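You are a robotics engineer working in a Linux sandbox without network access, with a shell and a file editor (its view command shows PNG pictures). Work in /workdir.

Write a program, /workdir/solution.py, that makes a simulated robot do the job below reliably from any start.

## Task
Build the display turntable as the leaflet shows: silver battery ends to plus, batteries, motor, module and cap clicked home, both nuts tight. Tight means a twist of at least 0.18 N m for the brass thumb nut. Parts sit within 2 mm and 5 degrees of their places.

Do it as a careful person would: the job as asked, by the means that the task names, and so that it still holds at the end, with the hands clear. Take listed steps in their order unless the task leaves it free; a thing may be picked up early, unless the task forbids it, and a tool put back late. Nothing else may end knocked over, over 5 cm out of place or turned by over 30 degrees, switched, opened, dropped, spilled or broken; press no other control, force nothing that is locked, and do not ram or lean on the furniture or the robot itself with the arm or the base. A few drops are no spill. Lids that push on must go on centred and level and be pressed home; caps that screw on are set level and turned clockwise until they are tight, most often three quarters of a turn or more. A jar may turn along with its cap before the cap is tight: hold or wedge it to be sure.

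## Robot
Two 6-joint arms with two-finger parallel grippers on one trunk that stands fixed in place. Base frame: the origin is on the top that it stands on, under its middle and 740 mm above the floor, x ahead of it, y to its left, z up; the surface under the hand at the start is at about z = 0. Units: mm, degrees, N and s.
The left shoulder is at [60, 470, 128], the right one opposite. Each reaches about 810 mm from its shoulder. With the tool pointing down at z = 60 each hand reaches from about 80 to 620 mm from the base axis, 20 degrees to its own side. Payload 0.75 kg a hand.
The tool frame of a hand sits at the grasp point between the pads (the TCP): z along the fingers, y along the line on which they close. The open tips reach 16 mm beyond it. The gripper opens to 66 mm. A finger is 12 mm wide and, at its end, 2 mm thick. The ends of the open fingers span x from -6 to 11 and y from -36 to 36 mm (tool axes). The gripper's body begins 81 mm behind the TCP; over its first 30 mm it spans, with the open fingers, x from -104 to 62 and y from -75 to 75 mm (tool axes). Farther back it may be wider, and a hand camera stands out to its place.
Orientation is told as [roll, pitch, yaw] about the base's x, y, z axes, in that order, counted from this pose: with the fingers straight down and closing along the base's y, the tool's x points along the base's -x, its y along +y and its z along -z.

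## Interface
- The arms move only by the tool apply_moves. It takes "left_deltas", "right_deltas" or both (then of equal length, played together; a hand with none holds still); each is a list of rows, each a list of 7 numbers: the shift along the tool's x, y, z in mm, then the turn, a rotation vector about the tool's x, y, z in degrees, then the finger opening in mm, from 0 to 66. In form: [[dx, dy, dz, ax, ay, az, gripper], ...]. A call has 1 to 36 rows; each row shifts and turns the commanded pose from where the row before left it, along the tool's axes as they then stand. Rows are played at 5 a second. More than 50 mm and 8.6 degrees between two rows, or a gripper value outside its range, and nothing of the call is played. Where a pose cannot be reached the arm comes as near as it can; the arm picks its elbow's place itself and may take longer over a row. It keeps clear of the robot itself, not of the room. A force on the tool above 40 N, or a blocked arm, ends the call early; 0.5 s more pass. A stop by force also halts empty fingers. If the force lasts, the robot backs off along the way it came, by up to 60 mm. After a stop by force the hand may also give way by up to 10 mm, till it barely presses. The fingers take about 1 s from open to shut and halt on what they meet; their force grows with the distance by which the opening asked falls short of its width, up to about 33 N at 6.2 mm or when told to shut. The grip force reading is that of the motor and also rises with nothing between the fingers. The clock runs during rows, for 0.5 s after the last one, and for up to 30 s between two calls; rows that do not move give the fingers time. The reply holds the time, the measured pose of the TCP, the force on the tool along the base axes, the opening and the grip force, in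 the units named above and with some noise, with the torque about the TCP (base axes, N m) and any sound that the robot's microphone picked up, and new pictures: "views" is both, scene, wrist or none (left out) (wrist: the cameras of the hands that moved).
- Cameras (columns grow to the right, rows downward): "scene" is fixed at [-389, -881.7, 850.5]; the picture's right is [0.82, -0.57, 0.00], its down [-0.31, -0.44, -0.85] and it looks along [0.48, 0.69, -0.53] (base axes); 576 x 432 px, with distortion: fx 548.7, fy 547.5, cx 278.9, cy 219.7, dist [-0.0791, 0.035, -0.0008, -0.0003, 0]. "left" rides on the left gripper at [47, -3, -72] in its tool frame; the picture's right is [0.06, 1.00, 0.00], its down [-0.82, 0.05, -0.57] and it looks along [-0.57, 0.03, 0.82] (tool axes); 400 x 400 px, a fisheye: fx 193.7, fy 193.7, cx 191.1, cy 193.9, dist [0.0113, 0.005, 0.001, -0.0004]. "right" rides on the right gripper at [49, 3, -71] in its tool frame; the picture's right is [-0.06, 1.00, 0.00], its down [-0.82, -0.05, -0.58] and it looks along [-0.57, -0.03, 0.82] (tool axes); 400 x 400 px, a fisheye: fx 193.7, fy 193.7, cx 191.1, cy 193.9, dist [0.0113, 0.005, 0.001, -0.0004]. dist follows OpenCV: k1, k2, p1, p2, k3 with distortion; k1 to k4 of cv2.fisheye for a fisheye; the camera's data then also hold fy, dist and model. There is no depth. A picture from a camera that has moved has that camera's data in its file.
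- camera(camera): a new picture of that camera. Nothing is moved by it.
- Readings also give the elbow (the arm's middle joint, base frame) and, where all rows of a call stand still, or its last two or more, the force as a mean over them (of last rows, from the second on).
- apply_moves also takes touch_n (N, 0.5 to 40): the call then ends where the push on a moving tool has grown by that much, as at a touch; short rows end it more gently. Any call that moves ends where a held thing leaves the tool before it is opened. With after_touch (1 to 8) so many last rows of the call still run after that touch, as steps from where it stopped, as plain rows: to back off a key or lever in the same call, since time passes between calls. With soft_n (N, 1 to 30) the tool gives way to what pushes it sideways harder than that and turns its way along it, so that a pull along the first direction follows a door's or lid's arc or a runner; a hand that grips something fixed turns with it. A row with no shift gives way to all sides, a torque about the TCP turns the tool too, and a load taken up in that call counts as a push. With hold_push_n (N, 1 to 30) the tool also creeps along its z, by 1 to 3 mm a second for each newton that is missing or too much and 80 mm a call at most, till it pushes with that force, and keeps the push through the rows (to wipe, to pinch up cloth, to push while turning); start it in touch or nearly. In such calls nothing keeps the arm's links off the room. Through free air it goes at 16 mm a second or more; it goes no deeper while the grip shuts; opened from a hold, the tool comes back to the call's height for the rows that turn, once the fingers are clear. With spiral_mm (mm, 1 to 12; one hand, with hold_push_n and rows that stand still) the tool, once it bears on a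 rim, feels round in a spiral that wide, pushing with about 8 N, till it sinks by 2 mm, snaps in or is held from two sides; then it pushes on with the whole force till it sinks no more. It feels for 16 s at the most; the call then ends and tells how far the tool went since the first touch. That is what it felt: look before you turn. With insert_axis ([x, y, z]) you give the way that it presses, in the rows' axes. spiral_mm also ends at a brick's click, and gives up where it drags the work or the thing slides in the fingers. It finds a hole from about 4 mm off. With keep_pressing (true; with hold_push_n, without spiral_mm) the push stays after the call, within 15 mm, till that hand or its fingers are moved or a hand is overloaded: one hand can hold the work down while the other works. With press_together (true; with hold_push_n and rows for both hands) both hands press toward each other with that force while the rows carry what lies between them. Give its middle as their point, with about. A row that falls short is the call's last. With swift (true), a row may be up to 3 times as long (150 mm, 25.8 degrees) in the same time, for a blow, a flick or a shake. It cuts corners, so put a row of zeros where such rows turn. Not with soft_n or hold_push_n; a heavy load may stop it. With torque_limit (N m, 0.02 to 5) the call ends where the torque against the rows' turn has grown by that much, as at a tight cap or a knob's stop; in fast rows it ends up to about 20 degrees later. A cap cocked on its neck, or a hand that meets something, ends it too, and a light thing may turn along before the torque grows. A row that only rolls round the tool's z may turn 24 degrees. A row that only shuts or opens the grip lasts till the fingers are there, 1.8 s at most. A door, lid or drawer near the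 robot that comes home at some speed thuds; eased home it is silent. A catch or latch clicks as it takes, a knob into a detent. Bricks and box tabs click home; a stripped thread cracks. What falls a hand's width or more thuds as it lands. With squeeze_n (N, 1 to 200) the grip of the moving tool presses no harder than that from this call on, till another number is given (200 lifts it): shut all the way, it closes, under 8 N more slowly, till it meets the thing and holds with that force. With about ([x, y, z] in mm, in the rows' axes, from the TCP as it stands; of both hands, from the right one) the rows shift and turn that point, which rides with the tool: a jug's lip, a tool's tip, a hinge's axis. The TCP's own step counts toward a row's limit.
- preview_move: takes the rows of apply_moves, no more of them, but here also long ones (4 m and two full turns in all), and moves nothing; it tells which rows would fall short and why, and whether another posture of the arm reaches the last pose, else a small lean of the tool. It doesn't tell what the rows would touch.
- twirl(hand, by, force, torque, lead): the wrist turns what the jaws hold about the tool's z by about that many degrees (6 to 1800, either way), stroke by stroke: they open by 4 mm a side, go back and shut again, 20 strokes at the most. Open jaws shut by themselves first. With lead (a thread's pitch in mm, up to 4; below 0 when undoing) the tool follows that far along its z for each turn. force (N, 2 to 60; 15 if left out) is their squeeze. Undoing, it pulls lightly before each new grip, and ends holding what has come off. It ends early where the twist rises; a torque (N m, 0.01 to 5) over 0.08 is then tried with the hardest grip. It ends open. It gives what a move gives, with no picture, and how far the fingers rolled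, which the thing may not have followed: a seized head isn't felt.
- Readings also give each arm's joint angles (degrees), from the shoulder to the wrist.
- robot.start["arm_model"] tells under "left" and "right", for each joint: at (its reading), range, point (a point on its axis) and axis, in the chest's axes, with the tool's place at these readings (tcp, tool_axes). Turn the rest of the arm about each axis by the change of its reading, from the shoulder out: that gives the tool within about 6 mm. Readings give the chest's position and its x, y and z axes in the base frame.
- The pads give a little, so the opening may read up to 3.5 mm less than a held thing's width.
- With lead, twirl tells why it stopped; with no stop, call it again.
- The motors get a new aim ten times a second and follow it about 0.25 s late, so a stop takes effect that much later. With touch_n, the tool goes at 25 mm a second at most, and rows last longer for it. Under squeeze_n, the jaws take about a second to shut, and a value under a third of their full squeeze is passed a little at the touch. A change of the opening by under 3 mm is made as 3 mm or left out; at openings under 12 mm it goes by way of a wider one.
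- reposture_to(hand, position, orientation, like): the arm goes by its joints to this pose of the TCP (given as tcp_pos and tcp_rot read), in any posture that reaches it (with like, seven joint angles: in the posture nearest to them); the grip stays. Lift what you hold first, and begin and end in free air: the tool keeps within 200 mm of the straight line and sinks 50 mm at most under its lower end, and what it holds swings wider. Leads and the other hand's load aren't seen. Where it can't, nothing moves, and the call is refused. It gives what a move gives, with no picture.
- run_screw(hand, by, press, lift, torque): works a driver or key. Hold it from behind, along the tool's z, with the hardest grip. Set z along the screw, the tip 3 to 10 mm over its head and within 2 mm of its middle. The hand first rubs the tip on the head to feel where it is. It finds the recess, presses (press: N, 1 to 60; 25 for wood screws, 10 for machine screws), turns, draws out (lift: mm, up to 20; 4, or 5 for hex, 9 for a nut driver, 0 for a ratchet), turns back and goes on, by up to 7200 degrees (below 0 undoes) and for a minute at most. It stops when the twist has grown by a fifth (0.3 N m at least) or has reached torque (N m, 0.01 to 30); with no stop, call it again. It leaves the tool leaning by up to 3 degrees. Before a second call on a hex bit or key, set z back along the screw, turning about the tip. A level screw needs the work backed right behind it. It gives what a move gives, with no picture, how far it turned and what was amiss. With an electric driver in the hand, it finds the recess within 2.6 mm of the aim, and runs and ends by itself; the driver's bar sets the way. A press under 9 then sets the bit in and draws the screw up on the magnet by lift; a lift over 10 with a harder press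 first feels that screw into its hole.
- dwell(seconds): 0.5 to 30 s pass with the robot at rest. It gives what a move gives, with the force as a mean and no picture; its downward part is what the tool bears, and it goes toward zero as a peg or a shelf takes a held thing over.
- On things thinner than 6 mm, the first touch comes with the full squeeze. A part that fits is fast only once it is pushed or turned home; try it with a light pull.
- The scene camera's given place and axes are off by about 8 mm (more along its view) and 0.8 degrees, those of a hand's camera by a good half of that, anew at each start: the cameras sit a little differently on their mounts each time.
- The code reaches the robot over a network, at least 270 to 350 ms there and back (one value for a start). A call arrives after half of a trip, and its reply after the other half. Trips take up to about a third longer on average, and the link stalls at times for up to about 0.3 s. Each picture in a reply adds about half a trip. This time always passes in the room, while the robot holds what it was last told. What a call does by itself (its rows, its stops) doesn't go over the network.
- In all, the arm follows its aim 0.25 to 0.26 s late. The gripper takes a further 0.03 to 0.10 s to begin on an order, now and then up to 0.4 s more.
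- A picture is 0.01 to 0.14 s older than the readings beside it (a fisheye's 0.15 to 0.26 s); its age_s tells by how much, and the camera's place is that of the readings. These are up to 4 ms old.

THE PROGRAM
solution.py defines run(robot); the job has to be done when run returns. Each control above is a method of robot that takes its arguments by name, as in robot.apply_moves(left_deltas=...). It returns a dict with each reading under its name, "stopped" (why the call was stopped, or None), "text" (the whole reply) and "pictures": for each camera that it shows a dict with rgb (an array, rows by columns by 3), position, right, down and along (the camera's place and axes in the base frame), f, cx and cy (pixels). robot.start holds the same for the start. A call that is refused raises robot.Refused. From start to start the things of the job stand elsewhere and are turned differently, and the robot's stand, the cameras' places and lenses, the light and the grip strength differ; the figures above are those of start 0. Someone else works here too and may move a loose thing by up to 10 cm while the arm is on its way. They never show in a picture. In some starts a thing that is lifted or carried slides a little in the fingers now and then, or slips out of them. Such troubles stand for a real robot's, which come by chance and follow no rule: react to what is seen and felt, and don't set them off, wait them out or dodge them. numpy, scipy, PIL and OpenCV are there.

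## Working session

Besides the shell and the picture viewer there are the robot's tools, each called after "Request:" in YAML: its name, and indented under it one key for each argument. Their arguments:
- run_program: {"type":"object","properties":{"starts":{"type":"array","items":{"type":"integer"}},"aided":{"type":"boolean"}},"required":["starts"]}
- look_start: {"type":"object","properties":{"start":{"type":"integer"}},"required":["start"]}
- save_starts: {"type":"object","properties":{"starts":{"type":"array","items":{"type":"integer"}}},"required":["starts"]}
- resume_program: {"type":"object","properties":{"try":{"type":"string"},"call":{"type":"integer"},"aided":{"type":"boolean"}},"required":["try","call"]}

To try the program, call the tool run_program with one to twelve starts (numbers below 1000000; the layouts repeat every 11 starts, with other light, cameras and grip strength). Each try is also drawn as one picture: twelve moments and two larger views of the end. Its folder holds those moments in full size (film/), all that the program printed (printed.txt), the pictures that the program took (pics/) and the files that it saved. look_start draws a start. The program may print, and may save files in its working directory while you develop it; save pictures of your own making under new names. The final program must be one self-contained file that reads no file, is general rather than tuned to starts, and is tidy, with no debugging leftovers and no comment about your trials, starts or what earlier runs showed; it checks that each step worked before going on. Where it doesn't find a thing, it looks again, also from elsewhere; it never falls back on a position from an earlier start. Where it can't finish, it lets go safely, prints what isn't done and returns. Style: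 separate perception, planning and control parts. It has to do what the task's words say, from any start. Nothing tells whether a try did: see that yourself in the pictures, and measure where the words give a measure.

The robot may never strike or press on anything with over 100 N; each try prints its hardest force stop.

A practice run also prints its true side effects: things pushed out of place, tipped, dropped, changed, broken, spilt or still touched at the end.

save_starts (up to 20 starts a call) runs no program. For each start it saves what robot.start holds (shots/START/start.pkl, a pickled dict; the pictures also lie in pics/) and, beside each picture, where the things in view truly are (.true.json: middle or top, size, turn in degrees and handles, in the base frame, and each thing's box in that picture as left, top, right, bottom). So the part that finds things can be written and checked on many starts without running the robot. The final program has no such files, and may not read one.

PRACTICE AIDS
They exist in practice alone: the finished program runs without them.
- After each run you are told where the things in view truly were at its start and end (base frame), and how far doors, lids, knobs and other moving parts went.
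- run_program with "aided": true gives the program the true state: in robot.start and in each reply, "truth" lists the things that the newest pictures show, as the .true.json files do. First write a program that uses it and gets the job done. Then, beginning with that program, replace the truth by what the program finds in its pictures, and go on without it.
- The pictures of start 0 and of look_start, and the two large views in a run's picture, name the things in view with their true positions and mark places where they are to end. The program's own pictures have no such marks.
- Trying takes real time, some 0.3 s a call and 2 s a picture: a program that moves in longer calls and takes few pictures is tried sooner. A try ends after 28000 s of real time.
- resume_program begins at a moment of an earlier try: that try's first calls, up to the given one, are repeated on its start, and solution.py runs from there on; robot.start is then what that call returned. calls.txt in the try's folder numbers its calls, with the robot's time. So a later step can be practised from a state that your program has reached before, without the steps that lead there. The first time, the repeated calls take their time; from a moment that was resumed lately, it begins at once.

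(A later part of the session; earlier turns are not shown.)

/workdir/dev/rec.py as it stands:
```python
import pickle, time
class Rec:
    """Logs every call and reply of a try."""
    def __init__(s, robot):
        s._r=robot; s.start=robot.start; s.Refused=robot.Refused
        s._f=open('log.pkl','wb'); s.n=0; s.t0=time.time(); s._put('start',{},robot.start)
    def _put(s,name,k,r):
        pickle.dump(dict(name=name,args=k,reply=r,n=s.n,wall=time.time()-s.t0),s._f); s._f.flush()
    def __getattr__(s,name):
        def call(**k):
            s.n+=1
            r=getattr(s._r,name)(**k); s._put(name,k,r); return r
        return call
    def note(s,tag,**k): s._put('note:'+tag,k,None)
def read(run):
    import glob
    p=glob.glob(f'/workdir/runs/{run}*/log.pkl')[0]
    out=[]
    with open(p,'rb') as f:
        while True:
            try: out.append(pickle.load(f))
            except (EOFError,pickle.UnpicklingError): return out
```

```bash
cd /workdir && cat src/60_crew.py src/70_builder.py
```

```text
class Crew:
    """Both arms in the workplace: one works while the other keeps out of its way."""

    def __init__(self, robot):
        self.arms = [Arm(robot, side) for side in ("left", "right")]
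        self.workplace = None

    def nearest(self, point):
        return min(self.arms, key=lambda arm: length(point - arm.chain.shoulder))

    def get_clear(self, arm, opening):
        """Lifts a hand till it is in free air, with its fingers as they are and at that opening."""
        widest = max(opening, arm.width)
        heights = np.arange(0, 121, 15)
        height = next((up for up in heights if loaded_clearance(
            self.workplace, arm, moved(arm.hand, up * Z), widest) > (4 if arm.knows_aim else 15)), heights[-1])
        if height:
            arm.rise(height)
        if not arm.knows_aim:
            arm.reposture(arm.aim)

    def move(self, arm, goal, opening=None, look=False):
        opening = arm.opening if opening is None else opening
        self.get_clear(arm, opening)
        return arm.follow(plan_travel(self.workplace, arm, goal, opening), opening, look)

    def park(self, arm):
        if length((arm.hand - rest_pose(arm))[:3, 3]) > 50:
            self.move(arm, rest_pose(arm))

    def travel(self, arm, goal, opening=None, look=False):
        for other in self.arms:
            if other is not arm:
                self.park(other)
        return self.move(arm, goal, opening, look)

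    def view(self, arm, point, offset, roll, lean=(0, 0, 0)):
        """A list with a picture of a point, or an empty one if the arm cannot get there."""
        hand = viewpoint(self.workplace, arm, point, np.array(offset, float), roll, np.array(lean, float))
        try:
            return [] if hand is None else [self.travel(arm, hand, 66, look=True)]
        except Trouble as trouble:
            log("  no view", trouble)
            return []

    def close_views(self, arm, point, large=False):
        """Pictures of a point from two sides."""
        roll = np.clip(roll_of(arm, arm.hand), -90, 90)
        offsets = [(30, 0, 120), (30, 0, 95)] if large else [(0, 0, 70), (10, 0, 55)]
        pictures = self.view(arm, point, offsets[0], roll)
        for side in (-np.copysign(1, roll), np.copysign(1, roll)):
            if len(pictures) < 2:
                pictures += self.view(arm, point, offsets[1], roll + 85 * side)
        if not pictures:
            raise Trouble(f"the {arm.side} arm gets no view of {point.round()}")
        return pictures


class Scout:
    """Takes the cameras round the workplace and keeps the knowledge of it up to date."""

    # Views of the chassis that tell most about an arm: roll, distance and lean.
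    CALIBRATION_VIEWS = [(0, 150, (0, 0, 0)), (70, 140, (0, 0, 0)), (140, 140, (0, 0, 0)),
                         (30, 170, (0, 14, 0)), (0, 130, (20, 0, 0)), (0, 130, (-20, 0, 0)),
                         (-30, 120, (0, -24, 0)), (-70, 140, (0, 0, 0)), (-140, 140, (0, 0, 0))]

    def __init__(self, crew):
        self.crew = crew

    @property
    def workplace(self):
        return self.crew.workplace

    def get_bearings(self):
        """Calibrates both arms on the chassis and gives them one frame."""
        left, right = self.crew.arms
        for arm in (left, right):
            self._learn_fingers(arm, arm.picture())
            arm.reposture(arm.solve(rest_pose(arm)))
        for arm in (right, left):
            self._calibrate(arm)
        right.chain.relocate(left.calibration.chassis @ inverse(right.calibration.chassis))

    @staticmethod
    def _learn_fingers(arm, picture):
        fit = find_fingers(picture)
        if fit:
            arm.calibration.add_fingers(picture, fit)
            arm.calibration.solve()

    def _calibrate(self, arm):
        calibration, side = arm.calibration, np.sign(arm.chain.shoulder[1])
        self._learn_fingers(arm, arm.play([], 66, still=3, look=True))
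        for x, y in ((340, 90), (330, 20), (260, 60), (400, 160), (260, 160)):
            hand = aimed(arm, np.array([x, y * side, BOARD_TOP]), (35, 0, 200), 25 * side)
            while arm.chain.stretch(hand) > 0.97:
                hand = moved(hand, -10 * outward(arm, hand[:3, 3]))
            picture = arm.go(hand, look=True)
            fit = search_chassis(picture, chassis_guesses(picture))
            if fit:
                break
        else:
            raise Trouble(f"the {arm.side} hand's camera does not find the chassis")
        calibration.add_chassis(picture, fit)
        calibration.solve()
        for roll, distance, lean in self.CALIBRATION_VIEWS:
            self.crew.workplace = Workplace(calibration.chassis)
            for picture in self.crew.view(arm, carry(calibration.chassis, DECK * Z), (35, 0, distance), roll, lean):
                if not calibration.finger_views:
                    self._learn_fingers(arm, picture)
                    picture.locate(calibration)
                fit = (search_chassis(picture, [calibration.chassis])
                       or search_chassis(picture, chassis_guesses(picture)))
                if fit:
                    calibration.add_chassis(picture, fit)
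                    calibration.solve()
        log("calibrated", arm.side, calibration.values, len(calibration.chassis_views), len(calibration.finger_views))
        if len(calibration.chassis_views) < 4 or not calibration.finger_views:
            raise Trouble(f"the {arm.side} arm could not be calibrated")
        self.crew.workplace = Workplace(calibration.chassis)
        if arm.side == "right":
            self.crew.park(arm)

    def survey(self, stagger=0.0):
        """Looks over the whole bench for the parts that are still needed."""
        points, pictures = survey_points(self.workplace, stagger), []
        for arm in self.crew.arms:
            share = [point for point in points if self.crew.nearest(point) is arm]
            for point in share[::1 if arm.side == "left" else -1]:
                pictures += self.crew.view(arm, point, (20, 0, 155), 60 * stagger)
        self.workplace.loose = []
        self.workplace.note(take_stock(self.workplace, pictures, [kind for kind, _ in LEAFLET]))
        log("SURVEY", len(pictures), [(p.kind.name, p.position.round().tolist(), round(p.score, 2)) for p in self.workplace.loose])

    def look_around(self, kind, point):
        """Searches the surroundings of a point for a kind of part."""
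        arm, pictures = self.crew.nearest(point), []
        for roll, offset in ((-110, (-10, 0, 125)), (0, (-10, 0, 125)), (110, (-10, 0, 125))):
            pictures += self.crew.view(arm, point, offset, roll)
        self.workplace.note(take_stock(self.workplace, pictures, [kind]))

    def inspect(self, arm, part):
        """Takes a close look at a part and its neighbours; returns the part as it is now."""
        kind, spot = part.kind, part.middle
        pictures = self.crew.close_views(arm, part.position + kind.height * Z, kind.radius > 50)
        kinds = {other.kind for other in self.workplace.loose if length(other.middle - spot) < 220}
        found = take_stock(self.workplace, pictures, kinds, spot)
        log("  inspect", arm.side, [(p.kind.name, p.position.round(1).tolist(), round(tilt_of(p.pose)), round(p.score, 2)) for p in found])
        self.workplace.forget(part)
        self.workplace.note(found)
        same = [other for other in found if other.kind is kind and length(other.middle - spot) < 30]
        if not same:
            if not any(other.kind is kind or other.overlaps(part) for other in found) and part.score > 0.45:
                self.look_around(kind, spot)
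            raise Trouble(f"the {kind.name} is not where it was seen")
        return max(same, key=lambda other: other.score)

    def check_chassis(self, pictures, hiders=()):
        """Follows small shifts of the chassis; tells whether the pictures show it."""
        chassis = refit_chassis(self.workplace, pictures, hiders)
        if chassis is not None:
            self.workplace.move_chassis(chassis)
        return chassis is not None

    def seat_error(self, arm, kind, seat, play=0.0):
        """The six-vector by which a part is off its seat, or None if a close look does not show it there.

        `play` is how far over the seat it may stand.
        """
        top = carry(self.workplace.chassis @ seat, kind.height * Z)
        pictures = self.crew.close_views(arm, top, kind.radius > 50)
        self.check_chassis(pictures, [(kind.shape, self.workplace.chassis @ seat)])
        fit = max((find_in_seat(self.workplace, kind, seat @ shift(0, 0, up), pictures)
                   for up in np.arange(0, play + 1, 3)), key=lambda fit: fit.score)
        return gap(self.workplace.chassis @ seat, fit.pose) if fit.score > 0.3 else None

    def square_turn(self):
        """How the square that takes the platter is turned on the chassis."""
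        gear = next(part for part in self.workplace.built if part.kind is RED)
        top = carry(gear.pose, 48 * Z)
        pictures = self.crew.close_views(self.crew.nearest(top), top)
        self.check_chassis(pictures)
        return spin(heading((inverse(self.workplace.chassis) @ find_square(gear.pose, pictures))[:3, 0]))
class Handler:
    """Picks parts up, brings them to places and lets them go."""

    # Where to try, in mm from the aim, when a part does not go on.
    PECKS = [0 * X, 0 * X, *(1.5 * circle(6)[[0, 3, 1, 4, 2, 5]])]
    PUSHING = 31.0  # N

    def __init__(self, crew, scout):
        self.crew, self.scout = crew, scout
        self.origin = None  # where the last part was picked up

    @property
    def workplace(self):
        return self.crew.workplace

    def pick(self, arm, part, grip):
        kind, workplace = part.kind, self.workplace
        workplace.mishaps.append(part.pose @ grip)
        hover = within_reach(workplace, arm, moved(part.pose @ grip, 45 * Z))
        opening = widest_opening(workplace, hover, kind, (30, 20, 14, 9), part)
        if not track(part, self.crew.travel(arm, hover, opening, look=True)):
            raise Trouble(f"the {kind.name} has moved")
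        self._straddle(arm, part, grip)
        before, opening = inverse(arm.hand) @ part.pose, arm.opening
        arm.set_opening(0)
        picture = arm.look()
        log("  closed", arm.width, arm.force)
        if not -3.5 < arm.width - kind.width < 1.5:
            arm.set_opening(opening)
            raise Trouble(f"the fingers missed the {kind.name}")
        workplace.forget(part)
        arm.load, arm.grasp, self.origin = kind, squared_up(kind, before), part.pose
        self.check_load(arm, picture)
        arm.grasp = arm.held
        self.check_load(arm, arm.rise(30, look=True))
        workplace.mishaps.pop()

    def _straddle(self, arm, part, grip):
        """Brings the open fingers down on both sides of a part."""
        for _ in range(3):
            goal = part.pose @ grip
            opening = widest_opening(self.workplace, goal, part.kind, (16, 12, 9), part)
            arm.go(moved(goal, 22 * Z), opening, stride=14)
            arm.approach(goal, PAD, 15, 0)
            track(part, arm.look())
            miss = arm.miss(part.pose @ grip, PAD) @ arm.hand[:3, :3]
            log("  miss", miss, arm.force)
            if (abs(miss) < (1.8, 3.5, 2.5)).all():
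                return
            arm.rise(22)
        raise Trouble(f"the fingers do not get down to the {part.kind.name}")

    @staticmethod
    def check_load(arm, picture):
        """Makes sure that the part is still in the hand, and finds how it sits there.

        Tells whether it has slid.
        """
        if arm.has_lost_load():
            raise Trouble(f"the {arm.load.name} has slipped out")
        arm.held, has_slid = find_in_hand(arm.load, arm.grasp, picture)
        if has_slid:
            log("  SLID")
            arm.grasp = arm.held
        return has_slid

    def bring(self, arm, target, symmetry, height):
        """Takes the load to some height over a target; returns the turn of it chosen, and a picture."""
        for _ in range(3):
            hands = [turned @ inverse(arm.held) for turned in turns_of(target, symmetry)]
            goal = easiest(self.workplace, arm, hands, arm.load.width + 4, slack=2.0)[1]
            if goal is None:
                raise Trouble(f"the {arm.load.name} cannot be put there as it is held")
            turned = goal @ arm.held
            picture = self.crew.travel(arm, within_reach(self.workplace, arm, moved(goal, height * Z)), look=True)
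            if not self.check_load(arm, picture):
                break
        return turned, picture

    def put_down(self, arm, spot):
        """Stands the load on a free spot."""
        target, _ = self.bring(arm, spot, 1 if spot is self.origin else 24, 26)
        arm.approach(target @ inverse(arm.held), arm.held[:3, 3], 18, 4)
        self.let_down(arm)

    def let_down(self, arm):
        """Lowers the load where it is till something bears it, and lets it go."""
        kind, place = arm.load, arm.hand @ arm.held
        floor = self.workplace.floor(place[:3, 3])
        arm.heard = ""
        arm.descend(moved(arm.hand, (floor - place[2, 3]) * Z), arm.held[:3, 3], -6, steering=0, stride=2)
        place = arm.hand @ arm.held
        self.release(arm)
        self.workplace.note([Part(kind, shift(*place[:2, 3], floor) @ spin(heading(place[:3, 0])))])

    def release(self, arm):
        opening = widest_opening(self.workplace, arm.hand, arm.load, (16, 12, 9, 6))
        arm.load = None
        arm.relax()
        arm.set_opening(opening)
        arm.rise(30)

    def insert(self, arm, seat, standing_off=0.0):
        """Puts the load into its seat on the chassis, or on it if it stands off by so much.

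        Returns the turn of the seat that it chose.
        """
        kind, workplace = arm.load, self.workplace
        hover = kind.guide + kind.overhang + 24
        for peck in self.PECKS:
            target, picture = self.bring(arm, workplace.chassis @ seat, kind.symmetry, hover)
            seat = inverse(workplace.chassis) @ target
            self.scout.check_chassis([picture], [(kind.shape, arm.hand @ arm.held)])
            target = moved(workplace.chassis @ seat, peck)
            with suppress(Stopped):
                if self._line_up(arm, target, hover - 8) and self._enter(arm, target, standing_off):
                    self.release(arm)
                    return seat
            arm.rise(max(hover - (arm.hand @ arm.held - target)[2, 3], 2))
        raise Trouble(f"the {kind.name} does not go into its place")

    def _line_up(self, arm, target, height):
        """Brings the load down to just over what it goes on; tells whether it is in line there."""
        guide = arm.load.guide
        for _ in range(3):
            arm.approach(target @ inverse(arm.held), arm.held[:3, 3], height, guide + 9)
            if self.check_load(arm, arm.look()):
                return False
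            goal, point = target @ inverse(arm.held), arm.held[:3, 3]
            arm.descend(goal, point, guide + 1.5)
            log("  at", -arm.miss(goal, point))
            if length(arm.miss(goal, point)[:2]) < 1.1:
                return True
            arm.rise(height - guide + 3)
        return False

    def _enter(self, arm, target, standing_off):
        """Lets the load down, and pushes it if it has to click; tells whether it went on."""
        kind, goal, point = arm.load, target @ inverse(arm.held), arm.held[:3, 3]
        height = arm.descend(goal, point, -3.5 if kind.clicks else standing_off - 3, steering=0, stride=2)
        log("  down", height, arm.heard)
        if arm.has_lost_load() or height > (kind.guide - 1.5 if kind.clicks else standing_off + 2.2):
            return False
        if kind.clicks:
            with suppress(Stopped):
                arm.push(goal, point, self.PUSHING)
        return True

    def press_home(self, arm, kind, seat):
        """Presses a part that stands in its seat with the shut fingertips."""
        crown = self.workplace.chassis @ seat @ shift(*kind.crown)
        hands = [turned @ spin(90) @ pitch(lean) @ pose(POINTING_DOWN) @ shift(*-Fingers.TIP)
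                 for turned in turns_of(crown, kind.grip_turns) for lean in LEANS[:5]]
        goal = easiest(self.workplace, arm, hands, 0, slack=2.0)[1]
        if goal is None:
            raise Trouble(f"the {kind.name} cannot be pressed")
        self.crew.travel(arm, within_reach(self.workplace, arm, moved(goal, (kind.guide + 24) * Z)), 0)
        with suppress(Stopped):
            arm.approach(goal, Fingers.TIP, kind.guide + 16, -3)
            arm.push(goal, Fingers.TIP, self.PUSHING + 3)
        height = -arm.miss(goal, Fingers.TIP)[2]
        arm.relax()
        arm.rise(25)
        if "snap" not in arm.heard and height > 1.5:
            raise Trouble(f"the {kind.name} does not click home")


class NutDriver:
    """Turns a thumb nut down its stud with the wrist, and tight."""

    STROKE = 300.0       # degrees
    SINKS = 0.8          # mm a stroke
    START = 6.0          # mm over the plate, where the thread takes the nut
    TIGHT = 0.31         # N m as read; a third of it is the wrist's own friction
    AMPLE = 0.36
    GRIP = np.array([0.0, 0.0, Fingers.TIP_Z + NUT.tips])  # the nut's underside, from the tool

    def __init__(self, crew, scout, seat):
        self.crew, self.scout, self.seat = crew, scout, seat
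        self.arm = crew.nearest(self.foot)

    @property
    def foot(self):
        return carry(self.crew.workplace.chassis, self.seat[:3, 3])

    def drive(self):
        self.run_down(np.clip(self.height(), 0.3, self.START))
        twist = self.tighten()
        if self.height() > 2.5 or twist < self.TIGHT:
            raise Trouble("the nut is not tight")
        return True

    def height(self):
        """How far the nut stands over the plate."""
        error = self.scout.seat_error(self.arm, NUT, self.seat, play=self.START)
        if error is None:
            raise Trouble("the nut is not to be seen on its stud")
        return error[2]

    def hand_at(self, height, roll):
        return aimed(self.arm, self.foot + height * Z, self.GRIP, roll)

    def come_down(self, height, roll):
        arm, goal = self.arm, self.hand_at(height, roll)
        hover = within_reach(self.crew.workplace, arm, moved(goal, 26 * Z))
        self.crew.travel(arm, hover, NUT.width + 14)
        arm.approach(goal, self.GRIP, 16, 1)

    def grip(self, height):
        arm = self.arm
        for _ in range(3):
            goal = self.hand_at(height, roll_of(arm, arm.hand))
            if length(arm.miss(goal, self.GRIP)) > 1.2:
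                arm.align(goal, self.GRIP)
        log("  grip", -arm.miss(goal, self.GRIP))
        arm.set_opening(0)
        if not -3.5 < arm.width - NUT.width < 1.5:
            self.let_go()
            raise Trouble("the fingers missed the nut")
        arm.bear_down(3, self.GRIP)

    def let_go(self):
        self.arm.relax(NUT.width + 9)

    def run_down(self, height):
        """Turns the nut till it meets resistance."""
        arm = self.arm
        self.come_down(height, self.STROKE / 2)
        for _ in range(12):
            self.grip(height)
            try:
                arm.roll(self.STROKE, rate=23 if height > 2 else 12, torque_limit=0.08)
            except Stopped:
                log("  snug", height, carry(arm.hand, self.GRIP) - self.foot, arm.joints[5], arm.torque[2], arm.width)
                self.let_go()
                return arm.rise(20)
            log("  stroke", height, carry(arm.hand, self.GRIP) - self.foot, arm.joints[5], arm.torque[2], arm.width)
            self.let_go()
            height = max(height - self.SINKS, 0.3)
            arm.roll(-self.STROKE)
        arm.rise(20)
        raise Trouble("the nut does not run down its thread")

    def tighten(self):
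        """Short twists, since the hand rolls off a nut that no longer turns; returns the hardest."""
        arm, hardest = self.arm, 0.0
        self.come_down(0.3, 30)
        for _ in range(4):
            self.grip(0.3)
            for _ in range(3):
                arm.roll(5, rate=3, still=0)
                log("  twist", arm.torque[2], (arm.aim - arm.joints) @ arm.chain.clockwise, carry(arm.hand, self.GRIP) - self.foot, arm.width)
                hardest = max(hardest, arm.torque[2])
            self.let_go()
            if hardest > self.AMPLE:
                break
        arm.rise(20)
        return hardest


class Builder:
    """Works through the leaflet, step by step."""

    def __init__(self, robot):
        self.crew = Crew(robot)
        self.scout = Scout(self.crew)
        self.handler = Handler(self.crew, self.scout)
        self.steps = list(LEAFLET)
        self.surveys = 0

    @property
    def workplace(self):
        return self.crew.workplace

    def build(self):
        self.scout.get_bearings()
        self.scout.survey()
        while self.steps:
            self.install(*self.steps[0])
            self.steps.pop(0)

    def install(self, kind, seat):
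        if kind is PLATTER:
            seat = seat @ self.persist(self.scout.square_turn, 3)
        arm, seat = self.persist(lambda: self.deliver(kind, seat), 10)
        if kind.clicks and "snap" not in arm.heard:
            self.persist(lambda: self.handler.press_home(arm, kind, seat) or True, 3)
        if kind is NUT:
            self.persist(NutDriver(self.crew, self.scout, seat).drive, 3)
        else:
            error = self.scout.seat_error(arm, kind, seat)
            if error is None or length(error[:3]) > 2.5 or length(error[3:]) > 6:
                log("NOT SEATED?")
        self.workplace.built.append(Part(kind, self.workplace.chassis @ seat))
        self.workplace.loose = [part for part in self.workplace.loose if self.workplace.needed(part.kind)]

    def persist(self, action, attempts):
        """Repeats an action till it returns a result."""
        last = None
        for _ in range(attempts):
            try:
                result = action()
                if result is not None:
                    return result
            except Trouble as trouble:
                print(f"Trying again: {trouble}.")
                log("TROUBLE", trouble)
                last = trouble
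                self.empty_hands()
        raise last or Trouble("a part does not get nearer to its seat")

    def deliver(self, kind, seat):
        """Takes a part toward its seat; once it is there, returns the arm and the seat's turn."""
        arm, part = self.choose(kind, seat)
        part = self.scout.inspect(arm, part)
        way = plan_delivery(self.workplace, arm, self.crew.arms, part, self.workplace.chassis @ seat)
        log("PLAN", kind.name, arm.side, way.cost, way.grip is not None and angle_between(way.grip[:3, 2], -Z), way.stopover is not None and way.stopover[:3, 3])
        if way.grip is None:
            raise Trouble(f"no way to grip the {kind.name} is free")
        self.handler.pick(arm, part, way.grip)
        if way.stopover is not None:
            return self.handler.put_down(arm, way.stopover)
        return arm, self.handler.insert(arm, seat, NutDriver.START if kind is NUT else 0.0)

    def choose(self, kind, seat):
        """The arm and the part that suit a step best."""
        for _ in range(2):
            if not self.workplace.candidates(kind):
                self.surveys += 1
                self.scout.survey(stagger=(0.0, 1.0, -1.0, 0.5)[self.surveys % 4])
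        pairs = [(arm, part) for part in self.workplace.candidates(kind) for arm in self.crew.arms]
        if not pairs:
            raise Trouble(f"no {kind.name} is to be seen")
        target = self.workplace.chassis @ seat

        def cost(pair):
            arm, part = pair
            direct = plan_carry(self.workplace, arm, part, target, kind.symmetry, 2 * RELAY_COST).cost
            return min(direct, RELAY_COST + 1 + length(part.position - arm.chain.shoulder) / 200)

        return min(pairs, key=cost)

    def empty_hands(self):
        """After a trouble: puts down a part that is still held, and notes where a lost one fell."""
        for arm in self.crew.arms:
            spots = free_spots(self.workplace, Part(arm.load, arm.hand), [arm])[:3] if arm.load else []
            for spot in [*spots, self.handler.origin]:
                if arm.load and not arm.has_lost_load():
                    with suppress(Trouble):
                        self.handler.put_down(arm, spot)
            if arm.has_lost_load():
                below = (arm.hand @ arm.grasp)[:3, 3] * (X + Y)
                self.workplace.loose.append(Part(arm.load, shift(*below[:2], self.workplace.floor(below))))
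                log("LOST", arm.load.name, arm.hand[:3, 3], carry(inverse(self.workplace.chassis), below))
                arm.load = None
            elif arm.load:
                self.handler.let_down(arm)

    def withdraw(self):
        with suppress(Trouble):
            self.empty_hands()
        for arm in self.crew.arms:
            with suppress(Trouble):
                self.crew.park(arm)


def run(robot):
    builder = Builder(robot)
    try:
        builder.build()
    except (Trouble, robot.Refused) as trouble:
        print(f"Stopped: {trouble}.")
        print("Not done:", ", ".join(kind.name for kind, _ in builder.steps))
    if builder.workplace:
        builder.withdraw()
```

```bash
cd /workdir && cat dev/m_full.py dev/s.sh dev/ed.py
```

```text
from rec import Rec
import pickle, json, glob, time, traceback
WORDS={'battery':BATTERY,'module':MODULE,'motor':MOTOR,'white':WHITE,'yellow':YELLOW,'blue':BLUE,'red d':RED,'top plate':PLATE,'nut':NUT,'ball':BALL,'platter':PLATTER,'cap':CAP}
class Pk(pickle.Pickler):
    def persistent_id(s,o):
        if isinstance(o,Kind): return ('kind',o.name)
        if isinstance(o,Rec): return ('robot',)
        if isinstance(o,type) and o.__name__ in globals() and globals()[o.__name__] is o and o is not Rec and o.__module__==Kind.__module__: return ('class',o.__name__)
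    def reducer_override(s,o):
        if type(o).__module__==Kind.__module__ and not isinstance(o,type) and hasattr(o,'__dict__'):
            d={k:v for k,v in o.__dict__.items() if k not in('_slopes','clear')}|({'_slopes':{}} if isinstance(o,Picture) else {})
            return object.__new__,(type(o),),d
        return NotImplemented
def load(robot,run,tag):
    class U(pickle.Unpickler):
        def persistent_load(s,i): return robot if i[0]=='robot' else globals()[i[1]] if i[0]=='class' else [k for k in WORDS.values() if k.name==i[1]][0]
    return U(open(glob.glob(f'/workdir/runs/{run}*/state_{tag}.pkl')[0],'rb')).load()
_install=Builder.install; _run=run; T0=time.time()
WP=[None]
def install(self,kind,seat):
    WP[0]=self
    robot=self.crew.arms[0].robot; i=len(LEAFLET)-len(self.steps)
    with open(f'state_{i}.pkl','wb') as f: Pk(f).dump(self)
    log('STEP',i,kind.name,'call',robot.n,'sim',max(a.reply['time_s'] for a in self.crew.arms),'wall',time.time()-T0,'cpu',time.process_time())
    _install(self,kind,seat)
Builder.install=install
CAP_S=3800; CAP_T=9; TR=[0]; _eh=Builder.empty_hands
def eh(self): TR[0]+=1; _eh(self)
Builder.empty_hands=eh
_take=Arm._take; KNOWN=('stops so far','time_s','left_','right_','chest','left joints','right joints','pictures','truth')
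def take(self,reply):
    _take(self,reply)
    if reply['time_s']>CAP_S or TR[0]>CAP_T: raise RuntimeError('DEV CAP')
    x=[l for l in reply['text'].splitlines() if not l.startswith(KNOWN)]
    if x and x!=['heard: snap'] and self.robot.n: log('  !!',self.robot.n,x,self.hand[:3,3],self.width)
Arm._take=take
_check=Handler.check_load
def check_load(arm,picture):
    g0=arm.grasp; res=_check(arm,picture); k=arm.load; arm.robot.note('inhand',kind=k.name,side=arm.side,grasp=g0,held=arm.held); TT=arm.reply.get('truth') or []
    T=[t for t in TT if any(w in t['name'] and v is k for w,v in WORDS.items()) and abs(t['centre'][2]-arm.hand[2,3])<28 and length(np.subtract(t['centre'],arm.hand[:3,3]))<50]
    C=[t for t in TT if 'chassis' in t['name']]; e=''
    if T and C:
        w=WP[0].workplace; est=carry(inverse(w.chassis)@arm.hand@arm.held,(0,0,k.height/2)); tr=turn(Z*(-90-C[0]['yaw']))@(np.array(T[0]['centre'])-(*C[0]['centre'][:2],0))
        xa=unit((inverse(w.chassis)@arm.hand)[:3,0]*(X+Y)); d=est-tr
        if length(tr[:2])<110: e=f'ERR {arm.side} {k.name}| {d[0]:.2f} {d[1]:.2f} {d[2]:.2f} {d@xa:.2f} {d@np.cross(xa,Z):.2f}'
    log('    pic',arm.robot.n,'held',arm.held[:3,3],'tilt',tilt_of(arm.hand@arm.held),'w',arm.width,[(t['centre'],t['tilt']) for t in T],e)
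    return res
Handler.check_load=staticmethod(check_load)
RESUME=None
def run(robot):
    robot=Rec(robot)
    try:
        if RESUME:
            b=load(robot,*RESUME)
            while b.steps: b.install(*b.steps[0]); b.steps.pop(0)
            b.withdraw()
        else: _run(robot)
    except Exception: log(traceback.format_exc()); print(traceback.format_exc()[-150:])
    import resource; log('END',robot.n,time.time()-T0,'cpu',time.process_time(),'MB',resource.getrusage(0).ru_maxrss//1000)
#!/bin/bash
# summary of a run's out.txt: s.sh 032_start17 [from step]
f=$(ls -d /workdir/runs/$1*)/out.txt
awk -v s="${2:-0}" '/^STEP/{on=($2>=s)} on' $f | grep "STEP\|PLAN\|TROUBLE\|LOST\|SEATED\|SLID\|seated\|!!\|pushed\|down\|blocked\|snug\|stroke\|twist\|square\|tight\|no view\|END\|Error" | sed 's/np.float64//g' | cut -c1-${3:-130}
def sub(path, old, new, count=1):
    path='/workdir/src/'+path+'.py' if '/' not in path else path
    s=open(path).read()
    assert s.count(old)>=1, (path, old)
    assert count!=1 or s.count(old)==1, (path, old, s.count(old))
    open(path,'w').write(s.replace(old,new))
def block(path, start, end, new):
    """replaces from `start` up to (not including) `end`"""
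    path='/workdir/src/'+path+'.py' if '/' not in path else path
    s=open(path).read()
    assert s.count(start)==1, (start, s.count(start))
    i=s.index(start); j=len(s) if end is None else s.index(end,i+len(start))
    open(path,'w').write(s[:i]+new+s[j:])
```

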